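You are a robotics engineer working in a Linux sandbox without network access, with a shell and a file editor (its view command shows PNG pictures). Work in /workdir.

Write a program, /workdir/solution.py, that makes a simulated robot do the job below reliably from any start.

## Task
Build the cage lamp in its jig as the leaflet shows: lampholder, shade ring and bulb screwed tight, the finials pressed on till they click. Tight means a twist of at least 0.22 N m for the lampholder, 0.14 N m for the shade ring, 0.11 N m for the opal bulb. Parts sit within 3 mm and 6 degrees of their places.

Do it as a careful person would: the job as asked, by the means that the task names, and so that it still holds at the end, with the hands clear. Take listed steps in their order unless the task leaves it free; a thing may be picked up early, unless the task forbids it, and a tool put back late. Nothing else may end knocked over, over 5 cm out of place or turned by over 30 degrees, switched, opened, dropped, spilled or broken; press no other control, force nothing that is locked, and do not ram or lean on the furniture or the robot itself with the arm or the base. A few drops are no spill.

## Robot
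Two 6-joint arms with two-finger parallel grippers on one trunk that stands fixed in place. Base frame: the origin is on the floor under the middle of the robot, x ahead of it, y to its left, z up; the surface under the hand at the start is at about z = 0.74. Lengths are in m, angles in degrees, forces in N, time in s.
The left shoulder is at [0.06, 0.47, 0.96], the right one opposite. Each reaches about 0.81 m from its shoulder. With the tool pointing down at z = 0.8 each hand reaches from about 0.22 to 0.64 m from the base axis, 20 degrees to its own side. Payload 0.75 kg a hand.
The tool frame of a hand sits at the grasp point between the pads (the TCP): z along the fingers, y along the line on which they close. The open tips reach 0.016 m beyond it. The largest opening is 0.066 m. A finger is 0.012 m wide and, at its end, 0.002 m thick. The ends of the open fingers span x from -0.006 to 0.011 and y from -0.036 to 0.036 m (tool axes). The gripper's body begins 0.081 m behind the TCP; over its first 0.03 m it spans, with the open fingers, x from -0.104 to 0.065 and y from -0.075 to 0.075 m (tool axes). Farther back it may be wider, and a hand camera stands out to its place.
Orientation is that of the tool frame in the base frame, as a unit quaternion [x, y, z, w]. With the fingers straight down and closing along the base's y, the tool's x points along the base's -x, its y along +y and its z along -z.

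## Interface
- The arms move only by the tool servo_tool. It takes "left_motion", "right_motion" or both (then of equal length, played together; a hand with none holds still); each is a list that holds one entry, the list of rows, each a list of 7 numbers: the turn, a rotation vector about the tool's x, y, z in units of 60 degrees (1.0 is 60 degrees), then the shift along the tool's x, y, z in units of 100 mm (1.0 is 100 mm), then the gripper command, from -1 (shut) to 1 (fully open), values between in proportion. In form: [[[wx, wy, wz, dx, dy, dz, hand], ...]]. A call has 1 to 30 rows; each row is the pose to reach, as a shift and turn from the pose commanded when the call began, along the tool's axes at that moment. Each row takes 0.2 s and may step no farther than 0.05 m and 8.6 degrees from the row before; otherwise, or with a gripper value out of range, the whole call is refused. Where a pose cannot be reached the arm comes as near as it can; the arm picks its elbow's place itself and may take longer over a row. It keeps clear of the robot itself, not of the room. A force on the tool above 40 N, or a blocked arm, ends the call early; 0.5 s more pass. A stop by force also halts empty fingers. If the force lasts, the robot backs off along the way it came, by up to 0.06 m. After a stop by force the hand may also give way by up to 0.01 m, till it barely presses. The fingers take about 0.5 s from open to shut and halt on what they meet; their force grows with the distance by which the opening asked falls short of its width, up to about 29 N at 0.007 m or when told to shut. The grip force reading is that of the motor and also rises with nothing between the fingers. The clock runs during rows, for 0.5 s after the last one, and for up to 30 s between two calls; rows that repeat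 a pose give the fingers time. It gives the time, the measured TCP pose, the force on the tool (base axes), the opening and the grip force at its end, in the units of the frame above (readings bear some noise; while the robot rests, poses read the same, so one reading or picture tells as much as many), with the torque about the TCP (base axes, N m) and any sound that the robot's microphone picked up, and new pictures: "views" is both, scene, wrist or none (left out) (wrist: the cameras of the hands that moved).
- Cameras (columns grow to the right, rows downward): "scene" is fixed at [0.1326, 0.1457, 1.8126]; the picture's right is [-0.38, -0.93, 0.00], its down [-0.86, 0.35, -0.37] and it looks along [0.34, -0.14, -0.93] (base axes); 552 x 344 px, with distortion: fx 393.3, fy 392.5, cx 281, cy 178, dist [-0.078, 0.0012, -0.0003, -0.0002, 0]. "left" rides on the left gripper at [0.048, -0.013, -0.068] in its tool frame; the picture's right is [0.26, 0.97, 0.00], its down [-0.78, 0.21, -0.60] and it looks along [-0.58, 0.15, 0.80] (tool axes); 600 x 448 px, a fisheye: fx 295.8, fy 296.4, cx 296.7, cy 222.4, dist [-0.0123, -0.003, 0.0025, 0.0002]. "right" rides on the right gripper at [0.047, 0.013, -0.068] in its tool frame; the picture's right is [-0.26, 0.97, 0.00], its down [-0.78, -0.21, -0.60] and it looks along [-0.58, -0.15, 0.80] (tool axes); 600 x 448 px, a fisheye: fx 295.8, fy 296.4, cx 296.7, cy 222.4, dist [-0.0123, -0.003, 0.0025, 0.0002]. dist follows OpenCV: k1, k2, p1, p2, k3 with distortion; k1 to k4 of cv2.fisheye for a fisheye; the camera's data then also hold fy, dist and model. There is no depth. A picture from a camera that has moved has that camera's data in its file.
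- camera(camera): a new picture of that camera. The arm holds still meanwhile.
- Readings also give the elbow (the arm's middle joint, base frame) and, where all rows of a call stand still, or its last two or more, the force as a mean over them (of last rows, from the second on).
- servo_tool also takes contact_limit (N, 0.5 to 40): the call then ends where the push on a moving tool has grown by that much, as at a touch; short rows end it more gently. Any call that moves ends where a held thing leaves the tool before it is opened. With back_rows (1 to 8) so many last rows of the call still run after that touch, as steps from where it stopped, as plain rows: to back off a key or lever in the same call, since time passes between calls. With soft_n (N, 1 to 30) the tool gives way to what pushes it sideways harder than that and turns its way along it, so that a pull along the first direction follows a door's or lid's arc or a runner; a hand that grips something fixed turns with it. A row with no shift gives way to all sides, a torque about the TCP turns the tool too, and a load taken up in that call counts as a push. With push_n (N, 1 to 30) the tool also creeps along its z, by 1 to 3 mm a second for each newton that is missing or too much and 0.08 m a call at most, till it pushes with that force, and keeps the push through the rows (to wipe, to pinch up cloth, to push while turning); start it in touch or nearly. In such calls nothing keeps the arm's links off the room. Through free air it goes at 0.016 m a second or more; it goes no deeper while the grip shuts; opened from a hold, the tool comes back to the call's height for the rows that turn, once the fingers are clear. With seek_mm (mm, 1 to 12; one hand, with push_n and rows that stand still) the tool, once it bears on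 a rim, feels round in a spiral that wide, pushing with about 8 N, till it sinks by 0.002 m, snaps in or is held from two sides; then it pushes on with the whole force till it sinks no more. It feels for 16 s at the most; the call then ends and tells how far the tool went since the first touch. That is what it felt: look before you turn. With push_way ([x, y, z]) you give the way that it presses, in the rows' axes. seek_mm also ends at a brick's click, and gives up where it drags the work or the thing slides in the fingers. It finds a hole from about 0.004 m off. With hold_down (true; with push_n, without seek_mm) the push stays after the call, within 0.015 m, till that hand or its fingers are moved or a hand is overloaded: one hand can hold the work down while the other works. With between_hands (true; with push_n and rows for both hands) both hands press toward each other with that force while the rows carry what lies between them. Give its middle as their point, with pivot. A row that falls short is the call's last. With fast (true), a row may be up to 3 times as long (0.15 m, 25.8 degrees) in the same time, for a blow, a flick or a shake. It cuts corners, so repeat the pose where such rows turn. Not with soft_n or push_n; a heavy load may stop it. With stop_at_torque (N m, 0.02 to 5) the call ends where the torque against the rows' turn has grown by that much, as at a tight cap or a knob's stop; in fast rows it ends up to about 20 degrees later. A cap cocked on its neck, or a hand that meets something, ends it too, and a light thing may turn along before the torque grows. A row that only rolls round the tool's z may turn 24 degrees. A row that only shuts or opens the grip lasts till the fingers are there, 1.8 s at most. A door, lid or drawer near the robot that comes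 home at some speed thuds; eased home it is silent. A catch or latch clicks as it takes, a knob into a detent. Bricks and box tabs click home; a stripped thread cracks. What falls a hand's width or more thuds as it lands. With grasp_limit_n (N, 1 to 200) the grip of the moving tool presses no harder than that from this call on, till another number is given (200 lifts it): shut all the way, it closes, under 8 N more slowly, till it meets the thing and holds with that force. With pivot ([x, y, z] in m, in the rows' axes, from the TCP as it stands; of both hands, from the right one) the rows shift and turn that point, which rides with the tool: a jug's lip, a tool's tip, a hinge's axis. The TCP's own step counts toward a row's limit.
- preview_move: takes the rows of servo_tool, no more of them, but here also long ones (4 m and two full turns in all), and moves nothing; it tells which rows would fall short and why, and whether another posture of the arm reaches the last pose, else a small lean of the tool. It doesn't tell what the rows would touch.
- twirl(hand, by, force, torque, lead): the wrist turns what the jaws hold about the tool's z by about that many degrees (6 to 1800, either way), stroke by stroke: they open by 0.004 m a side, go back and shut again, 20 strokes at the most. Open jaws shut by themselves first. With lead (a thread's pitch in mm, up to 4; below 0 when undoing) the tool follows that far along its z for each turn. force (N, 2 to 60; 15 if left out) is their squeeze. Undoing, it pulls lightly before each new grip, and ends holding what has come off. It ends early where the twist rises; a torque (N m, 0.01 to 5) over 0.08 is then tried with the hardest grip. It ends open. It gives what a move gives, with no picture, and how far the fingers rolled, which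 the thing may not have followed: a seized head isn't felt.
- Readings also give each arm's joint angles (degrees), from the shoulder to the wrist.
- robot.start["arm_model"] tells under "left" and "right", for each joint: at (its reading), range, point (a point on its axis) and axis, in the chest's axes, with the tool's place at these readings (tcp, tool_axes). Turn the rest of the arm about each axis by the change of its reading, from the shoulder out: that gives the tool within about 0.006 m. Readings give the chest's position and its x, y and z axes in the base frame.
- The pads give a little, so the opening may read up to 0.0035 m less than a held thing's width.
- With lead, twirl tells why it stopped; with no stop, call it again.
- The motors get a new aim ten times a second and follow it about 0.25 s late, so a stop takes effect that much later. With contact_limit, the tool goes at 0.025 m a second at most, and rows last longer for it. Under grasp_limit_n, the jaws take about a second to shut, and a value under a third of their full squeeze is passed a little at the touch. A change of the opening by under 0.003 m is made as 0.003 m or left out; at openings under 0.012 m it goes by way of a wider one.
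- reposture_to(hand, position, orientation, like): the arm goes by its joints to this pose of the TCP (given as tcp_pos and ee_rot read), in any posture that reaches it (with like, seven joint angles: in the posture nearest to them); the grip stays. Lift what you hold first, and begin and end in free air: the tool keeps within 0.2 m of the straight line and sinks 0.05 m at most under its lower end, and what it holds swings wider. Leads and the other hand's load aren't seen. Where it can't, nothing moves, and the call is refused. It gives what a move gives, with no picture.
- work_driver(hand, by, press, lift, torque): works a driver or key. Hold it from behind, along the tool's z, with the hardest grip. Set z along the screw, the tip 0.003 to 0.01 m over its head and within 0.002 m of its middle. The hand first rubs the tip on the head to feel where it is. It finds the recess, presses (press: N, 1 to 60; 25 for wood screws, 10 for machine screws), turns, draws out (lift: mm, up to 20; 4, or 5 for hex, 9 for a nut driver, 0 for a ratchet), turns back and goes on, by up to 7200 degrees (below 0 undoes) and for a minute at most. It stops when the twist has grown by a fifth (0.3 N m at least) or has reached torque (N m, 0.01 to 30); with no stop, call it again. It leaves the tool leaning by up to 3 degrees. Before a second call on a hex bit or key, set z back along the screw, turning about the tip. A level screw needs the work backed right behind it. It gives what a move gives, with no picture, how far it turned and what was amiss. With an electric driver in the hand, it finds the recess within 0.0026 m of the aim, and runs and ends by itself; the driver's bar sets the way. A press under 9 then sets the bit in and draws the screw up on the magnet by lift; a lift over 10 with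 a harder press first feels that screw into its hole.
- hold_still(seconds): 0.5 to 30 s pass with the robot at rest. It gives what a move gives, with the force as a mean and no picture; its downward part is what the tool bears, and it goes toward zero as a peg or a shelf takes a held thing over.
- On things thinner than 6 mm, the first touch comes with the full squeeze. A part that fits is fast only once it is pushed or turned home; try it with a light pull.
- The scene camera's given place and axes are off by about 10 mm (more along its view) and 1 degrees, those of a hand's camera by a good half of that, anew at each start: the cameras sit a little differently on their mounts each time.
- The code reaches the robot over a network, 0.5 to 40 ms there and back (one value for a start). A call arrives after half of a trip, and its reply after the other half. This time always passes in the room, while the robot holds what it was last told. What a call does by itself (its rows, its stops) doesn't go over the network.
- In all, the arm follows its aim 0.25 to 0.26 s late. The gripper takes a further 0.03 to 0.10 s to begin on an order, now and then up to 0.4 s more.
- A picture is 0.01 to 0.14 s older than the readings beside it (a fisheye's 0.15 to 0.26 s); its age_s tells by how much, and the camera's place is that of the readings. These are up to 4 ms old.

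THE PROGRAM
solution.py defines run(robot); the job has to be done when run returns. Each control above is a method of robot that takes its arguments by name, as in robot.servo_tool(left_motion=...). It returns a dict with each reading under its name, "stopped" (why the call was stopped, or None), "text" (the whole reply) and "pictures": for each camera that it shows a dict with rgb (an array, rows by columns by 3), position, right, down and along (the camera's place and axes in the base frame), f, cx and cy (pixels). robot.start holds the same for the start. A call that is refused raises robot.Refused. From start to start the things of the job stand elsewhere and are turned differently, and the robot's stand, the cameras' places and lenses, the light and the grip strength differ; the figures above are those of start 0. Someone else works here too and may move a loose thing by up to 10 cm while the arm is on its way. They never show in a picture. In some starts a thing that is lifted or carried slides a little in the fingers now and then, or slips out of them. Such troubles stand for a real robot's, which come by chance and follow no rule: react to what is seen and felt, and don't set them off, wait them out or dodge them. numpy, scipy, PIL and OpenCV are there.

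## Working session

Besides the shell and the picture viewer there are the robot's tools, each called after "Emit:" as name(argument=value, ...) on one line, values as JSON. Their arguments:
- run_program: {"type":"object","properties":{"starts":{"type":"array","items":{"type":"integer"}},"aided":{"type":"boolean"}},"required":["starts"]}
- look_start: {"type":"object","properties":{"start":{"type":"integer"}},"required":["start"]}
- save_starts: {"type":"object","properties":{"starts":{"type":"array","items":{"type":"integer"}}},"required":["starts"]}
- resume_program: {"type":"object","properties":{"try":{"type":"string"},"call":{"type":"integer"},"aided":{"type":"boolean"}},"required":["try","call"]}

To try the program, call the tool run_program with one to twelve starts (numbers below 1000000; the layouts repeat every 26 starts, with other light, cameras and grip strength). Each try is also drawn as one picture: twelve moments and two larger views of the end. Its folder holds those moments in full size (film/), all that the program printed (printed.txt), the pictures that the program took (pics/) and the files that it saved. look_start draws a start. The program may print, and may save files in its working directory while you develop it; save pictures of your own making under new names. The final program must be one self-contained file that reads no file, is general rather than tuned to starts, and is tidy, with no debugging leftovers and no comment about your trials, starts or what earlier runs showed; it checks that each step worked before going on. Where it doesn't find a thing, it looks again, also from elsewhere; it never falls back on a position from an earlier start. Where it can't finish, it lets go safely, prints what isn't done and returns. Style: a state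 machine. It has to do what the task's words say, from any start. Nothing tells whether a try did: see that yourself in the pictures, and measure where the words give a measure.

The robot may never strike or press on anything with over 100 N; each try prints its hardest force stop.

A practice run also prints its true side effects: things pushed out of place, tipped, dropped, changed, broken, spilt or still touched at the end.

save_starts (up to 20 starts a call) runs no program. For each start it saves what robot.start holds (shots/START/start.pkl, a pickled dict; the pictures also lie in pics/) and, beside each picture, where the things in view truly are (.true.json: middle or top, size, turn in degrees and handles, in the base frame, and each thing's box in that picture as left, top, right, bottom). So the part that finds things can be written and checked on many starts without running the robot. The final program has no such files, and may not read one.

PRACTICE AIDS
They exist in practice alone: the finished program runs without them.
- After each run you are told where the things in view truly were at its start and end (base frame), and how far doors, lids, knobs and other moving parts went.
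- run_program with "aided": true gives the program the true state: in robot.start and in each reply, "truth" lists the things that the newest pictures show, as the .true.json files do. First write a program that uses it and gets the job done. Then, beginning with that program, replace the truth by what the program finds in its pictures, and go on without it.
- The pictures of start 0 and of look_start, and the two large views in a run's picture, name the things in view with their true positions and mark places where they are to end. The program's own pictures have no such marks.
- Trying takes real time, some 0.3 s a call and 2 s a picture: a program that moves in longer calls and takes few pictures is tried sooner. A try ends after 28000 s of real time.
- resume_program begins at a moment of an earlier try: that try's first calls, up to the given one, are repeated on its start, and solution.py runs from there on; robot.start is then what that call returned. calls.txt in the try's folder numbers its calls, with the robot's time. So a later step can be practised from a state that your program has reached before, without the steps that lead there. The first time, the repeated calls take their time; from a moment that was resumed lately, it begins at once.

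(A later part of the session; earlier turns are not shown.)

```bash
cd /workdir; cat exp/rec.py mkdev.sh mk.sh dev.py showfit.py mock.py exp/t_find.py rep.py; nproc; free -g
```

```text
# ---- dev recorder (not part of the final program)
import re as _re, pickle as _pk, os as _os, glob as _gl, json as _js, time as _tm, traceback as _tb
np.set_printoptions(linewidth=200, suppress=True, precision=2)
_R = dict(n=0, last=0, t=0.0, robot=None, job=None, reply=None, fits=0, index=[], log=None, truth=None)
class _Pickler(_pk.Pickler):
    def persistent_id(s, o):
        if isinstance(o, type) and globals().get(o.__name__) is o: return ('c', o.__name__)
        if o is _R['robot'] and o is not None: return ('r',)
class _Unpickler(_pk.Unpickler):
    def persistent_load(s, p): return globals()[p[1]] if p[0] == 'c' else _R['robot']
def _dump(o, f):
    with open(f, 'wb') as h: _Pickler(h, 4).dump(o)
def _load(f):
    with open(f, 'rb') as h: return _Unpickler(h).load()
View.__getstate__ = lambda s: {k: v for k, v in s.__dict__.items() if k not in ('rgb', 'free', 'tint')}
def _vset(s, d): s.__dict__.update(d); s.rgb = np.asarray(s.picture['rgb'], np.float32)
View.__setstate__ = _vset
def _log(*a):
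    if _R['log']: print(*a, file=_R['log'], flush=True)
def _f(v, k=1, d=1): return '[' + ' '.join('%.*f' % (d, x * k) for x in np.ravel(v)) + ']'
def _rel(job, arm):
    if not job.carries: return ''
    c = job.carry
    if c.arm is not arm: return ''
    try:
        t = (inverse(c.goal) @ arm.load.place) if arm.load else inverse(c.thing.place @ c.hold) @ arm.tool
        if arm.load: return 'seat' + _f(arm.load.place[:3, 3] - c.goal[:3, 3], 1e3) + _f(np.degrees(c.goal[:3, :3] @ rotvec(t[:3, :3])))
        return 'hold' + _f(t[:3, 3], 1e3) + _f(np.degrees(rotvec(t[:3, :3])))
    except Exception as e: return repr(e)
class _Robot:
    def __init__(s, r): s.r = r; s.start = r.start; s.Refused = r.Refused
    def __getattr__(s, name):
        f = getattr(s.r, name)
        def call(**k):
            r = f(**k); _R['n'] += 1
            if 'time_s' in r: _R.update(last=_R['n'], t=r['time_s'], reply=r)
            if r.get('truth'): _R['truth'] = r['truth']
            _R['pending'] = (name, k, r)
            if name == 'camera': _log('  %d camera %s' % (_R['n'], k.get('camera')))
            return r
        return call
_call0 = Cell.call
def _call(s, name, **k):
    r = _call0(s, name, **k)
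    sides = [a for a in s.arms if a.side + '_motion' in k or k.get('hand') == a.side]
    extra = ' '.join(l for l in r['text'].splitlines() if not l.startswith(('left_', 'right_', 'chest', 'time')))
    for a in sides or s.arms:
        _log('  %d %.1fs %s %s%s %s %s w%.1f F%s T%s %s %s' % (_R['n'], r['time_s'], name[:5], a.side[0], len(k[a.side + '_motion'][0]) if a.side + '_motion' in k else '',
             ''.join('%s=%s ' % (x, y) for x, y in k.items() if x not in ('left_motion', 'right_motion', 'hand', 'position', 'orientation', 'like')), _rel(_R['job'], a), a.width * 1e3, _f(a.force, 1, 0), _f(a.torque, 1, 2), r['stopped'] or '', _re.sub(r"\w+ joints allow a turn[^]]*]", "", extra)[:300]))
    return r
Cell.call = _call
_measure0 = Cell.measure
def _measure(s, guesses, views, *a, **k):
    before = [t.place.copy() for t, _ in guesses]
    fit = _measure0(s, guesses, views, *a, **k); _R['fits'] += 1
    name = 'fit/%04d_%d_%s.pkl' % (_R['n'], _R['fits'], guesses[0][0].name.replace(' ', ''))
    if len(views) < 8: _dump(dict(cell=s, guesses=guesses, views=views, places=fit.places, drifts=fit.drifts, truth=_R['truth']), name)
    _log('  FIT', name[4:-4], len(views), ' | '.join('%s %.2f/%d d%s%s e%s' % (t.name, su, se, _f(p[:3, 3] - b[:3, 3], 1e3), _f(np.degrees(rotvec(p[:3, :3] @ b[:3, :3].T))), _f(np.r_[d[:3] * 1e3, np.degrees(d[3:])])) if np.any(w) else '%s %.2f' % (t.name, su)
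         for (t, w), su, se, p, b, d in zip(guesses, fit.support, fit.seen, fit.places, before, fit.doubt)), 'drift', _f(fit.drifts, 1e3))
    return fit
Cell.measure = _measure
_step0 = Job.step
def _step(s, state):
    what = s.carry.thing.name if s.carries else ''
    name = 'ck/%04d_%02d_%s.pkl' % (_R['last'], len(_R['index']) % 100, state.__name__)
    _dump((s, state.__name__), name)
    r = _R['reply']; _R['index'].append((_os.path.abspath(name), state.__name__, _R['last'], _R['t'], np.r_[r['left_tcp_pos'], r['right_tcp_pos'], r['left_width'], r['right_width']]))
    _pk.dump(_R['index'], open('ck/index.pkl', 'wb'))
    _log('%s %s (call %d, %.0fs, cpu %.0f)' % (state.__name__.upper(), what, _R['last'], _R['t'], _tm.process_time()))
    stop = _R['cfg'].get('stop')
    if stop and state.__name__ == stop[0] and (len(stop) < 2 or what == stop[1]) and (len(stop) < 3 or sum(t.name == what and t.seat is not None for t in s.cell.things) >= stop[2]): return None
    nxt = _step0(s, state)
    if state.__name__ in ('choose', 'tidy') and s.carries and nxt and nxt.__name__ == 'fetch':
        _log('  PLAN', ' + '.join('%s %s cost %.1f lean %d>%d' % (k.thing.name, k.arm.side, k.cost, np.degrees(np.arccos(-(k.thing.place @ k.hold)[2, 2])), np.degrees(np.arccos(-(k.goal @ k.hold)[2, 2]))) for k in s.carries))
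    return nxt
Job.step = _step
_learn0 = Arm.learn
def _learn(s, goal):
    with open('learn.pkl', 'ab') as h: _pk.dump((s.side, s.load.name if s.load else '', goal, s.q, s.middle, _R['n']), h)
    _learn0(s, goal)
Arm.learn = _learn
_stock0 = Cell.take_stock
def _stock(s, views, *a, **k):
    _dump(dict(cell=s, views=views), 'survey%d.pkl' % _R['n']); _stock0(s, views, *a, **k)
    _log('  STOCK', ' '.join('%s%s' % (t.name, _f(t.middle, 1e3, 0)) for t in s.things))
Cell.take_stock = _stock
_setback0 = Setback.__init__
def _setback(s, *a): _setback0(s, *a); _log('  SETBACK', *a)
Setback.__init__ = _setback
def run(robot):
    for d in ('ck', 'fit'): _os.makedirs(d, exist_ok=True)
    r = _R['robot'] = _Robot(robot); _R['log'] = open('log.txt', 'w'); _R['reply'] = st = robot.start
    _R['cfg'] = cfg = _js.load(open('/workdir/cfg.json'))
    try:
        if st['time_s'] > 0.5:
            now = np.r_[st['left_tcp_pos'], st['right_tcp_pos'], st['left_width'], st['right_width']]
            rows = [row for f in sorted(_gl.glob('/workdir/runs/*/ck/index.pkl')) if cfg.get('try', '') in f for row in _pk.load(open(f, 'rb')) if row[1] in cfg.get('state', row[1])]
            row = min(rows, key=lambda row: round(norm(row[4] - now) * 1e3 + abs(row[3] - st['time_s']) * 0.1, 2))
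            print('resume', row[0], row[3], st['time_s'], norm(row[4] - now)); _R.update(n=row[2], last=row[2], t=st['time_s'])
            job, state = _load(row[0]); _R['job'] = job
            for a in job.cell.arms: a.read(st)
            for k, v in Job(None, job.cell).__dict__.items(): job.__dict__.setdefault(k, v)
            job.run(getattr(job, cfg.get('enter', state)))
        else:
            job = _R['job'] = Job(r); job.run(job.survey)
    except Exception:
        _log(_tb.format_exc()); print(_tb.format_exc()[-700:])
    print('ended at call', _R['n'], 'time %.0f' % _R['t'], 'fitted', sum(t.seat is not None for t in _R['job'].cell.things))
#!/bin/bash
# mkdev.sh 'cfg json' [extra files] -> solution.py with the recorder
cd /workdir; echo "${1:-{\}}" > cfg.json; shift; ./mk.sh src/[a-y]_*.py "$@" exp/rec.py; python -m py_compile solution.py
#!/bin/bash
# mk.sh files... -> solution.py
cd /workdir; python - "$@" <<'P'
import sys
open('solution.py','w').write('\n\n'.join(open(f).read().rstrip('\n')+'\n' for f in sys.argv[1:]))
P
import glob,pickle,time,sys,os
for f in sorted(glob.glob('/workdir/src/[a-y]_*.py')): exec(compile(open(f).read(),f,'exec'))
np.set_printoptions(linewidth=220,suppress=True,precision=2)
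def old_views(run,links,tags=None):
    L=[o for o in pickle.load(open(run+'/log.pkl','rb')) if o['pictures'] and 'time_s' in o and (tags is None or o['tag'] in tags)]
    for s,l in links.items():
        if l.mount is None:
            m=[inverse(told_pose(o,s))@told_camera(o['pictures'][s]) for o in L if o['side']==s]
            l.mount=pose(np.mean([a[:3,3] for a in m],0),Rotation.from_matrix([a[:3,:3] for a in m]).mean().as_matrix())
    V=[]
    for o in L:
        v=View(links[o['side']],o['pictures'][o['side']],o[o['side']+'_width']); v.o=o; V.append(v)
    return V
def show_err(l):
    e=l.errors; print(l.side,'off',np.degrees(e[:6]),'tilt',np.degrees(e[6:8]),'shift',e[8:11]*1e3,'cam',np.degrees(e[11:14]),e[14:]*1e3)
def plane(v,o,u,w,half,size=500,gamma=0.7,tick=0.01,hw=None):
    """picture of plane through o; u right, w up"""
    hw=hw or half; n=int(size*hw/half)
    a=(np.arange(n)+0.5)/n*2*hw-hw; b=(np.arange(size)+0.5)/size*2*half-half
    P=np.array(o)+a[None,:,None]*np.array(u)-b[:,None,None]*np.array(w)
    px=v.project(P).astype(np.float32); im=cv2.remap(v.rgb,px,None,cv2.INTER_CUBIC)
    im=np.ascontiguousarray((255*(np.clip(im,0,255)/255)**gamma).astype(np.uint8)[...,::-1]); ov=im.copy()
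    for k in range(-int(max(half,hw)/tick),int(max(half,hw)/tick)+1):
        x=int((k*tick+hw)/(2*hw)*n); y=int((half-k*tick)/(2*half)*size); c=(0,0,255) if k==0 else (255,100,0)
        cv2.line(ov,(x,0),(x,size),c); cv2.line(ov,(0,y),(n,y),c)
        if k%(1 if half/tick<7 else 2)==0:
            cv2.putText(im,'%g'%round(k*tick*1e3),(x+2,12),0,0.4,(0,120,0)); cv2.putText(im,'%g'%round(k*tick*1e3),(2,y-2),0,0.4,(0,120,0))
    return cv2.addWeighted(im,0.7,ov,0.3,0)
def grid(ims,cols,out='/workdir/v/a.png'):
    h=max(i.shape[0] for i in ims); w=max(i.shape[1] for i in ims)
    ims=[np.pad(i,((0,h-i.shape[0]),(0,w-i.shape[1]),(0,0))) for i in ims]
    while len(ims)%cols: ims.append(ims[0]*0)
    cv2.imwrite(out,np.vstack([np.hstack(ims[i:i+cols]) for i in range(0,len(ims),cols)]))
def boxc(lo,hi): return np.array([[x,y,z] for x in (lo[0],hi[0]) for y in (lo[1],hi[1]) for z in (lo[2],hi[2])])
def cal0():
    links,nud=pickle.load(open('/workdir/cal0.pkl','rb')); V=old_views('/workdir/runs/003_start0',links,['look'])
    for v,n in zip(V,nud): v.nudge=n; v.locate()
    return links,V
def top(v,c,half,**k): return plane(v,c,[0,-1,0],[1,0,0],half,**k)
def side(v,c,half,**k):
    d=unit((np.array(c)-v.eye)*[1,1,0]); return plane(v,c,np.cross(d,UP),UP,half,**k)
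class T0:
    def __init__(s,shape,place): s.shape,s.place=shape,place
NONE=np.zeros((0,4))
def overlay(v,things,half=None,size=600,centre=None,gamma=0.7,spheres=NONE,draw=True,robot=False):
    c=v.project(apply(things[0].place,things[0].shape.middle) if centre is None else np.array(centre))
    if half is None: half=1.15*things[0].shape.radius*v.focal[0]/norm(v.eye-apply(things[0].place,things[0].shape.middle))+6
    k=size/2/half; M=np.array([[-k,0,size/2+k*c[0]],[0,-k,size/2+k*c[1]]])
    im=cv2.warpAffine(v.rgb,M,(size,size),flags=cv2.INTER_CUBIC)
    im=np.ascontiguousarray((255*(np.clip(im,0,255)/255)**gamma).astype(np.uint8)[...,::-1])
    if draw:
      for t in things:
        tr=Trace(v,t,t.place,spheres(t) if callable(spheres) else spheres,4,600); a=tr.agreement(np.zeros(len(tr.points)),1.2).max(1,initial=0)/np.where(tr.outline,1,.5)
        for p,o,g in zip(tr.pixels@M[:,:2].T+M[:,2],tr.outline,a):
            cv2.circle(im,(int(p[0]*8),int(p[1]*8)),10,((0,255,0) if g>0.4 else (0,0,255)) if o else (255,200,0),-1,cv2.LINE_AA,3)
    if robot:
        for s in v.robot:
            d=norm(s[:3]-v.eye)
            if d<s[3]*1.2 or (s[:3]-v.eye)@v.camera[:3,2]<0.2*d: continue
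            p=M@np.r_[v.project(s[:3]),1]; cv2.circle(im,(int(p[0]),int(p[1])),int(k*v.focal[0]*np.arcsin(s[3]/d)),(255,0,255),1,cv2.LINE_AA)
    return im
import json
class Fake:
    pass
def survey(run,cal=True):
    if isinstance(run,int): run=sorted(glob.glob('/workdir/runs/*_start%d/log.pkl'%run),key=lambda f:'007' not in f and '008' not in f)[0][:-8]
    L=pickle.load(open(run+'/log.pkl','rb')); c=Fake(); c.arms=[Arm(c,k) for k in SIDES]; V=[]
    for a in c.arms:
        m=[inverse(told_pose(o,a.side))@told_camera(o['pictures'][a.side]) for o in L if o['side']==a.side]
        a.linkage.mount=pose(np.mean([x[:3,3] for x in m],0),Rotation.from_matrix([x[:3,:3] for x in m]).mean().as_matrix())
    done=cal and os.path.exists(run+'/cal.pkl')
    if done:
        err,nud=pickle.load(open(run+'/cal.pkl','rb'))
        for a,e in zip(c.arms,err): a.linkage.errors=e
    for o in L:
        for a in c.arms: a.read(o)
        a=c.arms[o['side']=='right']; V.append(View(a,o['pictures'][a.side]))
    if done:
        for v,n in zip(V,nud): v.nudge=n; v.locate()
    elif cal:
        for cell,reach in ((0.002,20),(0.0015,6),(0.00125,3)): n=calibrate(V,cell,reach)
        print(run,n)
        pickle.dump(([a.linkage.errors for a in c.arms],[v.nudge for v in V]),open(run+'/cal.pkl','wb'))
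    return c,V
def truth(n):
    T={}
    for f in glob.glob('/workdir/shots/%d/pics/*.true.json'%(n%26)):
        d=json.load(open(f))
        for t in (d if isinstance(d,list) else d['things']): T[(t['name'],tuple(t['centre']))]=t
    return list(T.values())
def bgr(v,gamma=0.8): return np.ascontiguousarray((255*(np.clip(v.rgb,0,255)/255)**gamma).astype(np.uint8)[::-1,::-1,::-1])
RUNS=[0,2,3,4,7,8,9,10,16,19,21,23]
from dev import *
exec(compile(open('/workdir/exp/rec.py').read().split('class _Robot')[0],'rec','exec'))
def loadfit(pat): return _load(sorted(glob.glob('/workdir/runs/'+pat))[-1])
def pics(d,k=0,size=450,half=None,centre=None,draw=True,gamma=.7):
    c=d['cell']; old=[t.place for t,_ in d['guesses']]
    for (t,_),p in zip(d['guesses'],d['places']): t.place=p
    T=[t for t,_ in d['guesses']]; T=T[k:]+T[:k]
    out=[overlay(v,T,half=half,size=size,centre=centre,spheres=lambda t:c.spheres([t]),draw=draw,gamma=gamma) for v in d['views']]
    for (t,_),p in zip(d['guesses'],old): t.place=p
    return out
if __name__=='__main__':
    ims=[]
    for p in sys.argv[1:]: ims+=pics(loadfit(p))
    grid(ims,min(len(ims),4 if len(ims)>6 else 3 if len(ims)>4 else len(ims)))
from dev import *
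import traceback
class Robot:
    """kinematic stand-in: the arms follow their aims exactly"""
    def __init__(s):
        s.t=0; s.calls=0; s.pics=0; s.cmd={k:forward(k,posture(k,*PARK)) for k in SIDES}; s.w={k:.066 for k in SIDES}; s.job=None
        s.start=s.reply(); s.start['pictures']={k:s.pic(k) for k in SIDES}
    def mount(s,k):
        g=SIDES[k]; return pose([.048,.013*g,-.068],Rotation.from_matrix(np.array([[-.26*g,.97,0],[-.78,-.21*g,-.6],[-.58,-.15*g,.8]]).T).as_matrix())
    def now(s,k):
        q=backward(k,s.cmd[k]); 
        if s.job: q=q-[a for a in s.job.cell.arms if a.side==k][0].middle
        return forward(k,q)
    def pic(s,k):
        c=s.now(k)@s.mount(k)
        return dict(position=c[:3,3],right=c[:3,0],down=c[:3,1],along=c[:3,2],f=295.8,fy=296.4,cx=296.7,cy=222.4,dist=[-.0123,-.003,.0025,.0002],rgb=np.zeros((448,600,3),np.uint8))
    def reply(s):
        r=dict(stopped=None,text='',time_s=s.t); s.calls+=1
        for k in SIDES:
            t=s.now(k); r.update({k+'_tcp_pos':t[:3,3],k+'_ee_rot':Rotation.from_matrix(t[:3,:3]).as_quat(),k+'_width':s.w[k],k+'_ft_force':[0,0,0],k+'_torque':[0,0,0]})
        return r
    def camera(s,camera): s.pics+=1; return dict(pictures={camera:s.pic(camera)})
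    def reposture_to(s,hand,position,orientation,like): s.cmd[hand]=pose(position,Rotation.from_quat(orientation).as_matrix()); s.t+=.8; return s.reply()
    def servo_tool(s,**k):
        for side in SIDES:
            if side+'_motion' in k:
                rows=np.array(k[side+'_motion'][0]); assert len(rows)<=30 and np.isfinite(rows).all(); r=rows[-1]
                s.cmd[side]=s.cmd[side]@pose(r[3:6]*.1,turn(r[:3]*rad(60))); s.t+=.2*len(rows)+.5
                w=(r[6]+1)/2*.066
                if 'stop_at_torque' in k: s.job.turner.twist=9
                s.w[side]=w if w>0 else (s.w[side] if s.shut.get(side) else s.job.carry.width-.001); s.shut[side]=w==0
        return s.reply()
    shut={}
    class Refused(Exception): pass
class FakeFit:
    def __init__(s,guesses,views):
        s.places=[t.place for t,_ in guesses]; s.support=[.8]*len(guesses); s.seen=[100]*len(guesses); s.doubt=[np.zeros(6)]*len(guesses)
Cell.measure=lambda s,g,v:FakeFit(g,v)
import dev
_route=dev.route; STATS=[]
def _r(arm,goal,ob,margin=0.022):
    t=time.time(); p=_route(arm,goal,ob,margin)
    STATS.append((time.time()-t,margin,-1 if p is None else len(p),0 if p is None else travel(np.vstack([arm.q,p])[1:],np.vstack([arm.q,p])[:-1]).sum()/max(.05,travel(arm.q,goal)))); return p
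dev.route=_r
def mock(n,verbose=True,hook=None):
    r=Robot(); job=Job(r); r.job=job; c=job.cell
    c.things=[Thing(a,b) for a,b in pickle.load(open('/workdir/shots/%d/found.pkl'%n,'rb'))]; c.floor=TABLE
    for a in c.arms: a.read(r.reply()); a.take_aim()
    state=job.tidy; Job.height=-1; t0=time.time(); line=''
    while state:
        t1=time.time(); name=state.__name__
        try: state=state()
        except Setback as e:
            print(n,'SETBACK in',name,e); break
        if verbose and name in('choose','tidy') and state==job.fetch:
            def d(k):
                a=k.thing.place@k.hold; b=k.goal@k.hold
                return '%s%.1f(%d>%d)'%(k.arm.side[0],k.cost,np.degrees(np.arccos(-a[2,2])),np.degrees(np.arccos(-b[2,2])))
            line+=' %s:%s%s'%(job.carry.thing.name[:4],'+'.join(d(k) for k in job.carries),'' if job.carries[-1].seat.base else '*')
        if hook: hook(job,name)
        if time.time()-t1>4: line+=' [%s %.0fs]'%(name,time.time()-t1)
    print(n,c.jig.place[:2,3],'cpu %.0f sim %.0f calls %d pics %d'%(time.time()-t0,r.t,r.calls,r.pics),line,flush=True)
    print('   routes %d, %.0fs, slow:'%(len(STATS),sum(s[0] for s in STATS)),' '.join('%.0fs/%g/%d/%.1f'%s for s in STATS if s[0]>1.5 or s[2]<0)); STATS.clear()
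    return job
if __name__=='__main__':
    for n in sys.argv[1:]: mock(int(n))
from dev import *
NAMES={'cord grip':'cord grip','collar':'lamp collar','hub':'slotted hub','sleeve':'brass sleeve','hoop':'cage hoop','lampholder':'lampholder','shade ring':'shade ring','bulb':'opal bulb','finial':'brass finial','rib':'cage rib'}
adopt0=Cell.adopt
def adopt(s,name,found,count=1):
    out.append(name+' '+' '.join('%.2f%s'%(a,'L' if p[2,2]<.5 else '') for a,p in found)); adopt0(s,name,found,count)
Cell.adopt=adopt
for n in RUNS[int(sys.argv[1])::int(sys.argv[2])]:
    f,V=survey(n,False); t0=time.time(); out=[]
    c=Cell.__new__(Cell); c.arms=f.arms; c.things=[]; c.take_stock(V)
    T=truth(n); J=c.jig.place; r0=[t['centre'] for t in T if t['name']=='cage rib']
    print(n,'%.0fs'%(time.time()-t0),len(c.things),' | '.join(out))
    P=[];Q=[];N=[]
    for t in T:
        for th in c.things:
            if NAMES.get(th.name)==t['name'] and norm(th.middle-t['centre'])<.022: P.append(th.middle); Q.append(t['centre']); N.append(th.name)
    P,Q=np.array(P),np.array(Q); k=np.array([x not in('rib','hoop','bulb') for x in N]); a,b=P[k]-P[k].mean(0),Q[k]-Q[k].mean(0); yaw=np.arctan2((a[:,0]*b[:,1]-a[:,1]*b[:,0]).sum(),(a[:,:2]*b[:,:2]).sum())
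    E=(P-P[k].mean(0))@rot(2,yaw).T+Q[k].mean(0)-Q
    print('   ',len(T),len(N),' '.join('%s(%.0f,%.0f,%.0f)'%(x[:4],*e) for x,e in zip(N,E*1e3)))
    pickle.dump([(t.name,t.place) for t in c.things],open('shots/%d/found.pkl'%n,'wb'))
import sys,re,glob
# one line per part: states, insert heights, setbacks
for f in sorted(glob.glob('/workdir/runs/%s*/log.txt'%sys.argv[1])):
    print('==',f.split('/')[3]); line=''; st=''
    for l in open(f):
        m=re.match(r'([A-Z_]+) (.*?) ?\(call (\d+), (\d+)s, cpu (\d+)',l)
        if m:
            st=m[1]; last=m
            if st in('RECOVER','SEARCH') : line+=' %s@%s'%(st,m[3])
            if st=='INSERT': line+=' ins@%s:'%m[3]
            if st=='TIGHTEN': line+='|'
            continue
        if 'PLAN' in l:
            if line: print(line)
            line='%4s %4ss '%(last[3],last[4])+re.sub(r'cost |lean |eft|ight','',l.strip()[5:]).replace(' + '+l.split()[1],' +')
        if 'SETBACK' in l and 'torque grew' not in l: line+=' !!'+l.strip()[8:90]
        if 'Error' in l: line+=' ##'+l.strip()[:150]
        g=re.search(r'servo [lr](\d+) .*seat\[(\S+) (\S+) (\S+)\]',l)
        if g and st=='INSERT': line+=('R' if int(g[1])==17 else '')+'%.0f,'%float(g[4])
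        if 'FIT' in l:
            g=re.search(r' (\d\.\d\d)/(\d+) d\[(\S+) (\S+) (\S+)\]\[(\S+) (\S+) (\S+)\]',l)
            if g:
                v=[float(x) for x in g.groups()[2:]]
                line+=' %s%s(%.0f,%.0f)'%(st[0].lower(),g[1][1:],sum(x*x for x in v[:3])**.5,sum(x*x for x in v[3:])**.5)
        if st=='TIGHTEN' and re.search(r'servo [lr]1  ',l) and 'w%.0f'%0 not in l:
            T=re.search(r'T\[\S+ \S+ (\S+)\]',l)
            if T and float(T[1])>.24: line+=T[1][1:]
        g=re.search(r'(sound|heard)[^\n]{0,60}',l)
        if g: line+=' ~'+g[0]
    print(line); print('     end',last[3],last[4]+'s cpu',last[5])
2
               total        used        free      shared  buff/cache   available
Mem:               3           0           3           0           0           3
Swap:              0           0           0
```

View /workdir/start0/pics/000_scene.png

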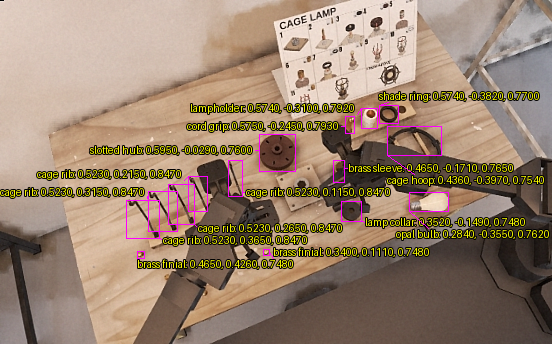

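```bash
cd /workdir; ls runs | tr '\n' ' '; echo; python rep.py 014; cat tune.py | head -80; ls exp
```

```text
003_start0 004_start0 005_start0 006_start0 006_start5 007_start0 007_start10 007_start16 007_start19 007_start2 007_start21 007_start23 007_start3 007_start4 007_start7 007_start8 007_start9 008_start0 008_start10 008_start19 008_start4 009_start10 009_start4 010_start4 011_start0 011_start10 011_start21 011_start4 012_start0 013_start0 014_start0 014_start10 014_start4 014_start8 
== 014_start0
 s.72(0,0)
  25   56s cord grip r 0.3 11>12 f.62(1,1) a.68(2,2) ins@34:23,16,0, v.76(0,0)
  40   99s collar r 0.4 12>11 f.83(1,0) a.82(1,0) ins@52:69,61,56,48,0, v.91(1,1)
  60  140s hub r 1.8 36>35 f.87(0,0) a.87(1,0) ins@71:53,44,40,39,R31,0, v.84(1,1)
  80  178s lampholder r 0.1 23>23 f.74(1,0) a.62(1,1) ins@91:14,6,6,||||||||||.32.46.64.80 v.79(1,0)
 146  363s sleeve r 0.7 23>24 f.74(1,0) a.71(1,0) ins@156:72,69,73,R60,0, v.54(2,1)
 164  402s shade ring r 0.6 23>24 f.85(0,0) a.73(1,1) ins@174:22,20,23,R10,9,||||||||.45 v.82(0,0)
 221  566s bulb r 1.5 32>48 f.81(3,3) a.50(3,3) ins@235:27,18,13,||||||||||.33.81 v.60(4,2)
 288  742s rib l 3.6 54>56 f.85(1,0) a.88(3,2) ins@302:22,20,21,R18,23,R19,19,R10,-1, v.55(5,4)
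 314  814s rib l 1.6 43>25 + r 1.6 52>50 f.88(1,1) f.81(1,1) a.78(2,1) ins@337:22,15,-1, v.71(2,3)
 343  878s rib l 1.2 52>51 f.79(0,1) a.74(2,1) ins@358:26,20,24,R19,24,R18,25,R19, !!the rib did not go in RECOVER@367 a.77(12,7) ins@369:24,22,22,R20,24,R20,22,R18, !!the rib did not go in RECOVER@379 a.76(14,8) ins@381:23,22,24,R20,R23,R19,24,R20, !!the rib did not go in RECOVER@391 a.78(11,6) ins@396:23,21,21,R19,22,R20,20,R19, !!the rib did not go in RECOVER@405 a.77(13,7) ins@410:23,21,22,R20,22,R18,22,R19, !!the rib did not go in
     end 410 1060s cpu 42
== 014_start10
 s.72(0,0)
  25   56s cord grip r 0.0 11>12 f.56(1,2) a.54(1,1) ins@34:22,20,24,R21,21,R16,-0, v.64(1,1)
  44  109s collar r 0.2 0>0 f.78(2,0) !!the fingers missed the collar RECOVER@53 SEARCH@55
  60  142s collar r 0.2 0>0 f.81(0,0) !!the fingers missed the collar RECOVER@67 SEARCH@67
  72  170s collar r 0.2 0>0 f.83(1,0) !!the fingers missed the collar RECOVER@79 SEARCH@79 RECOVER@82 SEARCH@82 ##ValueError: list.remove(x): x not in list
     end 82 188s cpu 25
== 014_start4
 s.70(0,0)
  25   56s finial l 1.0 23>23 f.65(1,0)
  36   92s cord grip r 0.5 24>23 f.54(7,6) a.57(7,4) ins@45:22,16,0, v.63(0,0)
  51  126s collar r 1.0 12>11 f.78(3,0) a.80(2,1) ins@65:66,60,48,1, v.91(1,0)
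  72  175s hub r 0.2 12>12 f.81(3,0) a.84(2,1) ins@83:42,29,0, v.83(1,0)
  89  216s lampholder r 0.1 23>24 f.71(0,0) a.59(3,1) ins@99:13,13,12,R7,7,||||||||||.39.49.60.70 v.79(1,0)
 156  399s sleeve r 0.8 23>23 f.71(3,0) a.71(2,1) ins@168:70,68,69,R58,-1, v.50(1,2)
 176  442s shade ring r 0.7 12>12 f.83(2,0) !!the fingers missed the shade ring RECOVER@184 SEARCH@186
     end 186 461s cpu 29
== 014_start8
 s.72(0,0)
  25   55s cord grip r 0.8 24>23 f.66(2,1) a.66(1,1) ins@38:22,20,24,R12,-1, v.66(0,0)
  46  118s collar l 1.4 12>11 f.14(2,0) !!the collar is not where it was RECOVER@50 SEARCH@50
  56  141s collar l 0.6 12>11 f.75(1,0) a.80(1,0) ins@65:70,62,59,48,1, v.91(1,1)
  73  175s hub r 0.7 23>24 f.84(1,0) a.75(1,0) ins@84:50,41,30,1, v.85(1,1)
  91  215s lampholder r 0.9 36>35 f.75(0,0) a.57(1,1) ins@103:13,13,16,R12,13,R13,13,R12, !!the lampholder did not go in RECOVER@112 a.61(1,0) ins@114:13,16,R12,15,R12,12,R12, !!the lampholder did not go in RECOVER@123 a.63(1,0) ins@125:12,20,R12,13,R12,12,R12, !!the lampholder did not go in RECOVER@134 a.61(1,0) ins@136:17,12,16,R12,17,R11,12,R12, !!the lampholder did not go in RECOVER@146 a.61(1,0) ins@148:14,12,17,R12,12,R12,13,R12, !!the lampholder did not go in
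     end 148 351s cpu 29
from showfit import *
from showfit import _load
def tune(name,make,p0,cases,ways=None,rounds=4,prior=1.5,fixed=()):
    """Gauss-Newton on shape parameters; cases = (views, place, spheres, ways)"""
    keys=[k for k in p0 if k not in fixed]; p=dict(p0); cases=[list(c) for c in cases]
    for r in range(rounds):
        S=make(**p); SHAPES[name]=lambda:S; shape_of.cache_clear(); N=np.eye(len(keys))/prior**2; g=np.array([(p0[k]-p[k]) for k in keys])/prior**2; sup=[]
        dP=[]
        for k in keys:
            for h in (1e-3,-1e-3):
                S2=make(**{**p,k:p[k]+h})
                if len(S2.points)==len(S.points): break
            dP.append((S2.points-S.points)/h)
        dP=np.array(dP); tree=cKDTree(S.points)
        for c in cases:
            V,place,sph,w=c; t=Thing(name,place); f=Fit([Guess([t],w)],V,lambda _:sph,0.0007); c[1]=t.place=place=f.places[t]; sup.append(f.support[t]); G=Guess([t],w)
            A=[];b=[];ww=[]
            for n,v in enumerate(V):
                tr=Trace(v,t,place,sph,6,900); idx=tree.query(apply(inverse(place),tr.points))[1]; off=tr.slide@f.drifts[n]
                fits=tr.agreement(off,2.0 if r<rounds-2 else 1.2); wt=0.3*tr.strengths*fits/(fits.sum(1,keepdims=True)+.1); m=wt.sum(1)
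                D=np.zeros((len(idx),3*len(V))); D[:,3*n:3*n+3]=tr.slide*.0007
                A.append(np.c_[np.einsum('kni,ni->nk',dP[:,idx]@place[:3,:3].T,tr.slide),G.slopes(tr),D]); b.append((wt*tr.steps).sum(1)/(m+1e-9)); ww.append(m)
            A,b,ww=np.vstack(A),np.concatenate(b),np.concatenate(ww); H=A.T@(A*ww[:,None]); h=A.T@(ww*b); K=len(keys); Hn=H[K:,K:]+np.eye(len(H)-K)
            N+=H[:K,:K]-H[:K,K:]@np.linalg.solve(Hn,H[K:,:K]); g+=h[:K]-H[:K,K:]@np.linalg.solve(Hn,h[K:])
        d=np.linalg.solve(N,g); sd=np.sqrt(np.diag(np.linalg.inv(N)))
        for k,x in zip(keys,d): p[k]+=x
        print('%.3f'%np.mean(sup),' '.join('%s=%.2f(%.2f)'%(k,p[k],s) for k,s in zip(keys,sd)))
    return p,cases
def cases_for(name,pats,ways):
    out=[]
    for pat in pats:
        for f in sorted(glob.glob('/workdir/runs/'+pat)):
            d=_load(f); c=d['cell']
            for (t,_),pl in zip(d['guesses'],d['places']):
                if t.name==name and len(d['views'])>1: out.append((d['views'],pl,c.spheres([t]),ways))
    return out
def show(name,cases,size=400,cols=4,**k):
    grid([overlay(v,[Thing(name,pl)],size=size,spheres=sph,**k) for V,pl,sph,_ in cases for v in V],cols)
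base.py
e1.py
e2.py
e3.py
m1.py
m2.py
m3.py
mos.py
rec.py
s1.py
t_find.py
t_rib.py
t_ribshape.py
x_screw.py
x_strip.py
```

```bash
cd /workdir; grep -n "out of reach" runs/01[1-4]*/log.txt | cut -c1-420 | head -20; sed -n '/FETCH shade ring/,$p' runs/014_start4/log.txt | cut -c1-330 | head -30
```

```text
runs/011_start10/log.txt:69:  48 119.6s servo r4  hold[-1.8 -0.3 -2.2][0.0 -0.5 0.1] w66.0 F[-2 -5 2] T[0.23 0.00 -0.07]  right hand out of reach, approached as far as the arm can: row 1 (row 1: the arm would meet the robot's body; short by 0.006 m and 1.0 degrees) 
runs/011_start10/log.txt:70:  49 120.3s servo r4  hold[-1.7 -0.4 -2.1][0.1 -0.4 0.3] w66.0 F[-3 -6 2] T[0.31 -0.04 -0.05]  right hand out of reach, approached as far as the arm can: row 1 (row 1: the arm would meet the robot's body; short by 0.005 m and 1.0 degrees) 
runs/014_start10/log.txt:71:  50 121.3s servo r9  hold[0.4 -0.6 -28.4][0.0 -0.3 -0.1] w66.0 F[0 0 4] T[-0.23 0.13 0.00]  right hand out of reach, approached as far as the arm can: row 4 (row 4: the arm would meet the robot's body; short by 0.014 m and 0.0 degrees) 
runs/014_start10/log.txt:72:  51 122.5s servo r7  hold[3.0 -0.8 -28.1][0.2 0.6 0.3] w66.0 F[-1 -4 3] T[-0.29 0.05 0.05]  right hand out of reach, approached as far as the arm can: row 3 (row 3: the arm would meet the robot's body; short by 0.004 m and 0.0 degrees) 
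runs/014_start10/log.txt:73:  52 123.6s servo r7  hold[6.8 -2.5 -28.2][0.1 1.7 0.3] w65.8 F[0 -3 1] T[-0.22 0.14 0.04]  right hand out of reach, approached as far as the arm can: row 3 (row 3: the arm would meet the robot's body; short by 0.004 m and 0.0 degrees) 
runs/014_start10/log.txt:93:  64 150.4s servo r11  hold[14.4 -0.2 -39.4][0.3 3.5 0.1] w66.0 F[-0 1 2] T[-0.22 0.20 -0.05]  right hand out of reach, approached as far as the arm can: row 6 (row 6: the arm would meet the robot's body; short by 0.011 m and 0.0 degrees) 
runs/014_start10/log.txt:94:  65 152.7s servo r9  hold[15.7 -3.6 -33.2][0.6 4.0 -0.2] w65.8 F[-0 -3 3] T[-0.17 0.10 0.04]  right hand out of reach, approached as far as the arm can: row 9 (row 9: the arm would meet the robot's body; short by 0.005 m and 0.0 degrees) 
runs/014_start10/log.txt:95:  66 154.0s servo r8  hold[24.7 -4.6 -38.7][0.8 6.7 0.0] w65.8 F[-1 -6 1] T[-0.21 0.12 0.03]  right hand out of reach, approached as far as the arm can: row 4 (row 4: the arm would meet the robot's body; short by 0.011 m and 1.0 degrees) 
runs/014_start10/log.txt:113:  76 178.2s servo r14  hold[28.2 -1.6 -50.5][0.8 8.3 -0.2] w65.8 F[0 2 3] T[-0.23 0.12 -0.01]  right hand out of reach, approached as far as the arm can: row 9 (row 9: the arm would meet the robot's body; short by 0.006 m and 1.0 degrees) 
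runs/014_start10/log.txt:114:  77 180.1s servo r12  hold[40.7 -5.4 -57.3][1.3 11.9 0.2] w65.8 F[-1 -0 3] T[-0.22 0.18 0.00]  right hand out of reach, approached as far as the arm can: row 7 (row 7: the arm would meet the robot's body; short by 0.006 m and 1.0 degrees) 
runs/014_start10/log.txt:115:  78 181.8s servo r14  hold[64.4 -9.3 -85.4][2.3 20.1 0.3] w65.8 F[2 4 1] T[-0.27 0.12 0.04]  right hand out of reach, approached as far as the arm can: row 6 (row 6: the arm would meet the robot's body; short by 0.008 m and 1.0 degrees) 
runs/014_start10/log.txt:122:  82 188.4s servo r27  hold[28.7 107.9 -248.6][13.8 34.8 76.1] w66.0 F[-5 -15 -4] T[0.13 -0.12 -0.06]  right hand out of reach, approached as far as the arm can: row 2 (row 2: joint 5 at its end (1 is at the shoulder); short by 0.01 m and 2.0 degrees) 
runs/014_start4/log.txt:222:  154 395.9s servo r1  hold[3.9 -1.8 7.1][55.9 1.2 123.2] w56.2 F[5 7 1] T[-0.09 0.18 -0.10]  right hand out of reach, approached as far as the arm can: row 1 (row 1: the arm can't take that pose from this posture; short by 0.0 m and 3.0 degrees) 
runs/014_start4/log.txt:277:  187 461.5s servo r23  hold[-32.5 -40.5 -64.2][2.0 -0.0 -7.2] w66.0 F[-10 -1 1] T[0.14 -0.12 -0.01]  right hand out of reach, approached as far as the arm can: row 1 (row 1: joint 2 at its end (1 is at the shoulder); short by 0.01 m and 1.0 degrees) 
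runs/014_start4/log.txt:279:  189 462.6s servo r27  hold[-37.1 -39.8 -64.5][2.1 0.2 -9.7] w66.0 F[-5 -0 1] T[0.10 -0.05 -0.01]  right hand out of reach, approached as far as the arm can: row 1 (row 1: joint 2 at its end (1 is at the shoulder); short by 0.01 m and 5.0 degrees) 
FETCH shade ring (call 176, 442s, cpu 29)
  179 448.2s servo r22  hold[-11.6 -18.3 -51.4][0.4 -0.0 -3.2] w66.0 F[2 -0 -0] T[0.00 -0.17 -0.06]  
  180 camera right
  FIT 0180_18_shadering 1 shade ring 0.83/156 d[0.7 -1.6 0.0][0.0 0.0 0.0] e[0.9 0.9 0.0 0.0 0.0 0.0] drift [0.0 0.0 -1.5]
GRASP shade ring (call 179, 448s, cpu 29)
  181 450.9s servo r11  hold[-13.0 -18.1 -2.5][0.3 -0.0 -3.3] w66.0 F[-10 0 0] T[-0.04 -0.06 -0.04]  
  182 453.7s servo r11  hold[-14.7 -19.0 -1.6][0.8 -0.2 -3.0] w65.8 F[21 1 0] T[-0.05 0.32 0.01]  
  183 456.4s servo r11  hold[-12.2 -18.4 -1.9][0.8 -0.2 -3.1] w66.0 F[18 1 -1] T[-0.01 0.27 0.03]  
  184 457.5s servo r1 grasp_limit_n=200  hold[-11.8 -17.0 -0.8][0.6 -0.1 -3.4] w6.0 F[6 1 -2] T[0.05 -0.03 -0.06]  
  SETBACK the fingers missed the shade ring
RECOVER shade ring (call 184, 458s, cpu 29)
  185 458.6s servo r1  hold[-11.9 -17.0 -1.0][0.6 -0.1 -3.4] w66.0 F[0 0 -2] T[0.09 -0.18 -0.05]  
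  186 460.6s servo r7  hold[-21.7 -32.5 -47.6][0.9 0.2 -6.5] w66.0 F[26 1 -1] T[0.10 0.17 0.04]  
SEARCH shade ring (call 186, 461s, cpu 29)
  187 461.5s servo r23  hold[-32.5 -40.5 -64.2][2.0 -0.0 -7.2] w66.0 F[-10 -1 1] T[0.14 -0.12 -0.01]  right hand out of reach, approached as far as the arm can: row 1 (row 1: joint 2 at its end (1 is at the shoulder); short by 0.01 m and 1.0 degrees) 
  188 camera right
  189 462.6s servo r27  hold[-37.1 -39.8 -64.5][2.1 0.2 -9.7] w66.0 F[-5 -0 1] T[0.10 -0.05 -0.01]  right hand out of reach, approached as far as the arm can: row 1 (row 1: joint 2 at its end (1 is at the shoulder); short by 0.01 m and 5.0 degrees) 
  190 camera right
Traceback (most recent call last):
  File "solution.py", line 1982, in run
    job = _R['job'] = Job(r); job.run(job.survey)
                              ~~~~~~~^^^^^^^^^^^^
  File "solution.py", line 1653, in run
    state = self.step(state)
  File "solution.py", line 1949, in _step
    nxt = _step0(s, state)
  File "solution.py", line 1657, in step
    return state()
  File "solution.py", line 1743, in search
    cell.find_again(thing.name, cell.look_round(thing.middle))
```

```bash
cd /workdir; sed -n '/FETCH rib (call 288/,/CHOOSE rib (call 343/p' runs/014_start0/log.txt | cut -c1-260 | head -90
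```

```text
FETCH rib (call 288, 742s, cpu 33)
  291 748.8s servo l28  hold[3.0 -0.3 -48.1][0.0 0.1 -0.0] w23.0 F[5 1 -1] T[-0.11 0.07 -0.12]  
  292 camera left
  FIT 0292_23_rib 1 rib 0.85/166 d[-0.2 -0.7 0.6][0.4 0.3 -0.0] e[0.9 1.0 0.7 0.8 0.2 0.8] drift [0.0 -0.1 -0.2]
GRASP rib (call 291, 749s, cpu 33)
  293 751.4s servo l10  hold[2.0 -0.9 1.9][-0.3 -0.2 0.0] w23.0 F[0 0 -1] T[-0.06 -0.04 0.04]  
  294 752.7s servo l4  hold[1.7 -1.0 1.1][0.2 -0.1 -0.4] w23.0 F[-2 -0 -2] T[0.05 -0.02 0.08]  
  295 754.0s servo l4  hold[1.8 -0.7 1.1][0.1 -0.0 -0.1] w23.0 F[-2 -0 -2] T[0.03 -0.05 0.12]  
  296 755.0s servo l1 grasp_limit_n=200  hold[1.5 0.4 0.6][-0.1 -0.0 -0.0] w5.0 F[-0 0 -1] T[-0.13 -0.05 0.08]  
  297 757.1s servo l8  seat[-15.3 395.3 -22.5][-0.8 4.7 -29.9] w5.0 F[4 2 -2] T[-0.11 0.06 -0.20]  
BRING rib (call 297, 757s, cpu 33)
  298 762.7s servo r25   w65.9 F[-3 -0 -2] T[0.05 -0.29 0.02]  
  299 768.2s servo l23  seat[-16.5 166.5 188.2][8.1 -7.1 -26.0] w5.0 F[-8 6 -5] T[0.05 0.21 -0.09]  
  300 773.3s servo l23  seat[-0.3 0.2 31.7][0.1 0.1 -0.1] w5.0 F[-3 3 -2] T[0.04 -0.07 -0.03]  
ALIGN rib (call 300, 773s, cpu 33)
  301 camera left
  302 779.7s servo r28   w65.9 F[1 1 -2] T[0.01 0.05 -0.05]  
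  303 camera right
  FIT 0303_24_rib 2 rib 0.88/193 d[-3.0 -1.3 0.4][-1.3 -0.5 -1.5] e[0.6 0.3 0.5 0.4 0.4 0.8] | hub 0.86/152 d[-0.4 0.2 0.1][-0.1 -0.3 -1.7] e[0.4 0.2 0.2 0.3 0.3 0.5] | jig 0.81 drift [-0.1 0.8 0.8 0.9 -0.3 -0.4]
INSERT rib (call 302, 780s, cpu 34)
  304 781.5s servo l6  seat[-1.2 -0.2 22.4][-0.0 0.4 0.1] w5.0 F[-3 3 -1] T[0.09 -0.01 0.06]  
  305 783.8s servo l9  seat[4.2 -1.4 20.2][-1.0 -0.0 0.3] w5.0 F[6 -6 2] T[0.12 0.08 0.08]  
  306 786.8s servo l12  seat[1.5 -1.1 20.9][-6.8 2.4 0.5] w5.0 F[3 -2 -2] T[-0.16 -0.18 -0.09]  
  307 790.7s servo l17  seat[3.6 5.5 18.4][-0.1 0.6 1.2] w5.1 F[-5 7 4] T[-0.25 0.05 -0.09]  
  308 794.0s servo l14  seat[1.7 5.4 22.9][6.9 -1.7 0.0] w5.0 F[-4 5 -2] T[0.01 -0.14 -0.06]  
  309 798.0s servo l17  seat[5.0 5.7 19.4][-0.2 0.5 0.9] w5.0 F[10 -10 3] T[0.14 0.08 0.12]  
  310 803.9s servo l27  seat[3.8 -0.2 18.8][-1.8 -6.4 0.0] w5.0 F[5 -5 -2] T[-0.10 -0.06 -0.16]  
  311 807.8s servo l17  seat[-0.8 5.6 9.8][0.7 1.1 0.6] w5.0 F[-5 8 1] T[-0.20 -0.11 -0.09]  
  312 810.4s servo l10  seat[5.8 2.4 -0.8][-0.3 -0.1 0.4] w5.0 F[1 1 -0] T[-0.16 -0.04 -0.15]  
RELEASE rib (call 312, 810s, cpu 34)
  313 811.3s servo l1  hold[-1.0 -0.6 3.3][-0.5 1.8 0.1] w23.0 F[5 -5 2] T[0.13 0.15 0.13]  
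  314 814.0s servo l11  hold[-0.7 0.3 -45.8][-0.6 1.9 -0.0] w23.0 F[0 -0 -2] T[-0.05 -0.07 -0.06]  
VERIFY rib (call 314, 814s, cpu 34)
  315 camera left
  316 camera right
  FIT 0316_25_rib 2 rib 0.55/300 d[4.4 -0.6 -3.1][-1.0 -1.0 4.0] e[0.7 0.3 0.5 0.2 0.3 0.6] | jig 0.78 drift [1.5 -0.5 -0.4 0.5 -0.4 -0.3]
CHOOSE rib (call 314, 814s, cpu 34)
  PLAN rib left cost 1.6 lean 43>25 + rib right cost 1.6 lean 52>50
FETCH rib (call 314, 814s, cpu 35)
  317 819.8s servo l17  hold[220.0 -65.4 -115.6][-6.0 15.2 -30.1] w23.0 F[10 -7 -1] T[-0.26 0.00 -0.20]  
  318 823.7s servo l17  hold[3.0 1.0 -50.9][-0.1 -0.0 -0.5] w23.0 F[2 -3 -2] T[-0.15 0.07 -0.04]  
  319 camera left
  FIT 0319_26_rib 1 rib 0.88/94 d[0.8 0.1 0.7][-0.1 -1.0 0.4] e[1.4 0.9 1.0 0.5 1.1 0.7] drift [-0.1 0.0 0.5]
GRASP rib (call 318, 824s, cpu 36)
  320 826.5s servo l11  hold[1.0 0.7 -0.8][-0.2 -0.3 -0.6] w23.0 F[-1 0 -2] T[0.01 -0.05 -0.12]  
  321 827.4s servo l1 grasp_limit_n=200  hold[1.3 0.7 -0.7][-0.3 -0.1 -0.2] w4.2 F[-0 -0 -1] T[-0.18 0.14 -0.14]  
  322 829.6s servo l8  seat[345.6 109.6 -125.6][11.4 -17.8 -17.7] w4.2 F[4 -4 -2] T[0.02 0.05 0.18]  
BRING rib (call 322, 830s, cpu 36)
  323 835.5s servo r27   w65.9 F[-3 0 0] T[-0.13 0.14 -0.01]  
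  324 840.1s servo l20  seat[-0.0 -1.0 0.5][-0.3 0.1 0.3] w4.2 F[0 -8 -1] T[0.20 0.05 0.06]  
FETCH rib (call 324, 840s, cpu 36)
  325 845.8s servo r26  hold[1.5 0.1 -48.9][-0.0 0.4 0.1] w22.6 F[-10 -11 -4] T[0.03 -0.25 -0.21]  
  326 camera left
  327 camera right
  FIT 0327_27_rib 2 rib 0.81/129 d[1.1 -0.4 0.3][0.6 -0.1 0.7] e[0.8 0.7 0.9 0.6 0.4 0.7] drift [-0.5 0.6 0.2 0.5 -0.7 -0.2]
GRASP rib (call 325, 846s, cpu 36)
  328 848.1s servo r8  hold[1.7 -4.1 1.6][0.1 0.3 0.2] w22.6 F[5 6 1] T[-0.01 0.05 0.01]  
  329 849.4s servo r4  hold[2.6 -4.6 2.3][0.0 0.3 0.3] w22.6 F[9 11 0] T[-0.18 0.07 0.22]  
  330 850.7s servo r4  hold[2.6 -4.9 2.6][0.0 0.2 0.5] w22.6 F[5 7 -0] T[0.00 -0.04 0.02]  
  331 851.6s servo r1 grasp_limit_n=200  hold[2.8 -4.3 2.6][0.0 0.2 0.9] w5.1 F[2 2 1] T[0.00 0.07 -0.02]  
  332 852.6s servo l1   w22.1 F[-0 -0 -2] T[-0.15 0.10 0.01]  
  333 854.7s servo l8   w22.1 F[-0 -6 0] T[0.14 0.13 0.04]  
BRING rib (call 333, 855s, cpu 36)
  334 860.9s servo r27  seat[0.2 -1.2 30.3][-0.2 -0.0 0.1] w5.0 F[9 4 0] T[-0.09 0.06 0.20]  
ALIGN rib (call 334, 861s, cpu 36)
  335 camera right
  336 865.0s servo l17   w65.9 F[-3 12 1] T[0.14 0.09 0.17]  
  337 868.9s servo l17   w65.9 F[0 -2 -1] T[-0.10 0.04 -0.09]  
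  338 camera left
  FIT 0338_28_rib 2 rib 0.78/198 d[-1.5 0.2 -0.6][0.0 0.7 -0.8] e[0.6 0.5 0.4 0.1 0.3 0.5] | hub 0.90/101 d[1.5 -0.4 0.7][-0.1 0.1 1.2] e[0.5 0.5 0.3 0.3 0.3 0.5] | jig 0.00 drift [-0.4 -0.8 0.1 0.0 0.4 0.2]
INSERT rib (call 337, 869s, cpu 36)
  339 870.8s servo r6  seat[-1.9 0.2 22.0][-0.0 0.1 0.0] w5.0 F[-6 -2 -2] T[0.06 -0.15 -0.12]  
  340 872.7s servo r7  seat[-1.1 -0.4 14.7][-0.2 -0.0 0.2] w5.0 F[-8 -3 -2] T[0.15 -0.26 -0.28]  
  341 874.9s servo r8  seat[3.8 -0.6 -1.3][0.4 0.1 -0.7] w5.0 F[2 0 1] T[0.07 0.12 0.01]  
RELEASE rib (call 341, 875s, cpu 36)
  342 875.8s servo r1  hold[1.3 1.4 2.8][-0.2 0.3 -1.4] w23.0 F[4 1 1] T[0.04 0.04 -0.01]  
  343 878.1s servo r9  hold[2.6 1.6 -47.3][-0.1 0.5 -1.3] w23.0 F[-7 -2 -3] T[0.04 -0.15 -0.19]  
VERIFY rib (call 343, 878s, cpu 36)
  344 camera left
  345 camera right
  FIT 0345_29_rib 2 rib 0.71/254 d[1.9 -0.2 -0.9][1.8 1.9 0.2] e[0.6 0.6 0.8 0.1 0.3 0.5] | jig 0.00 drift [1.6 -0.2 0.2 0.7 -0.5 -0.0]
CHOOSE rib (call 343, 878s, cpu 36)
```

```bash
cd /workdir; grep -ln "seek_mm" exp/*.py src_ctx6/* runs/*/*.txt 2>/dev/null | head; grep -h "seek" runs/*/log.txt 2>/dev/null | cut -c1-400 | head -20; ls runs/014_start0 runs/014_start0/film | head -60
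```

```text
runs/014_start0:
calls.txt
ck
film
film.png
fit
learn.pkl
log.txt
pics
printed.txt
solution.py
survey26.pkl

runs/014_start0/film:
00_0s.png
01_42s.png
02_87s.png
03_134s.png
04_195s.png
05_244s.png
06_344s.png
07_433s.png
08_612s.png
09_840s.png
10_935s.png
11_1086s.png
```

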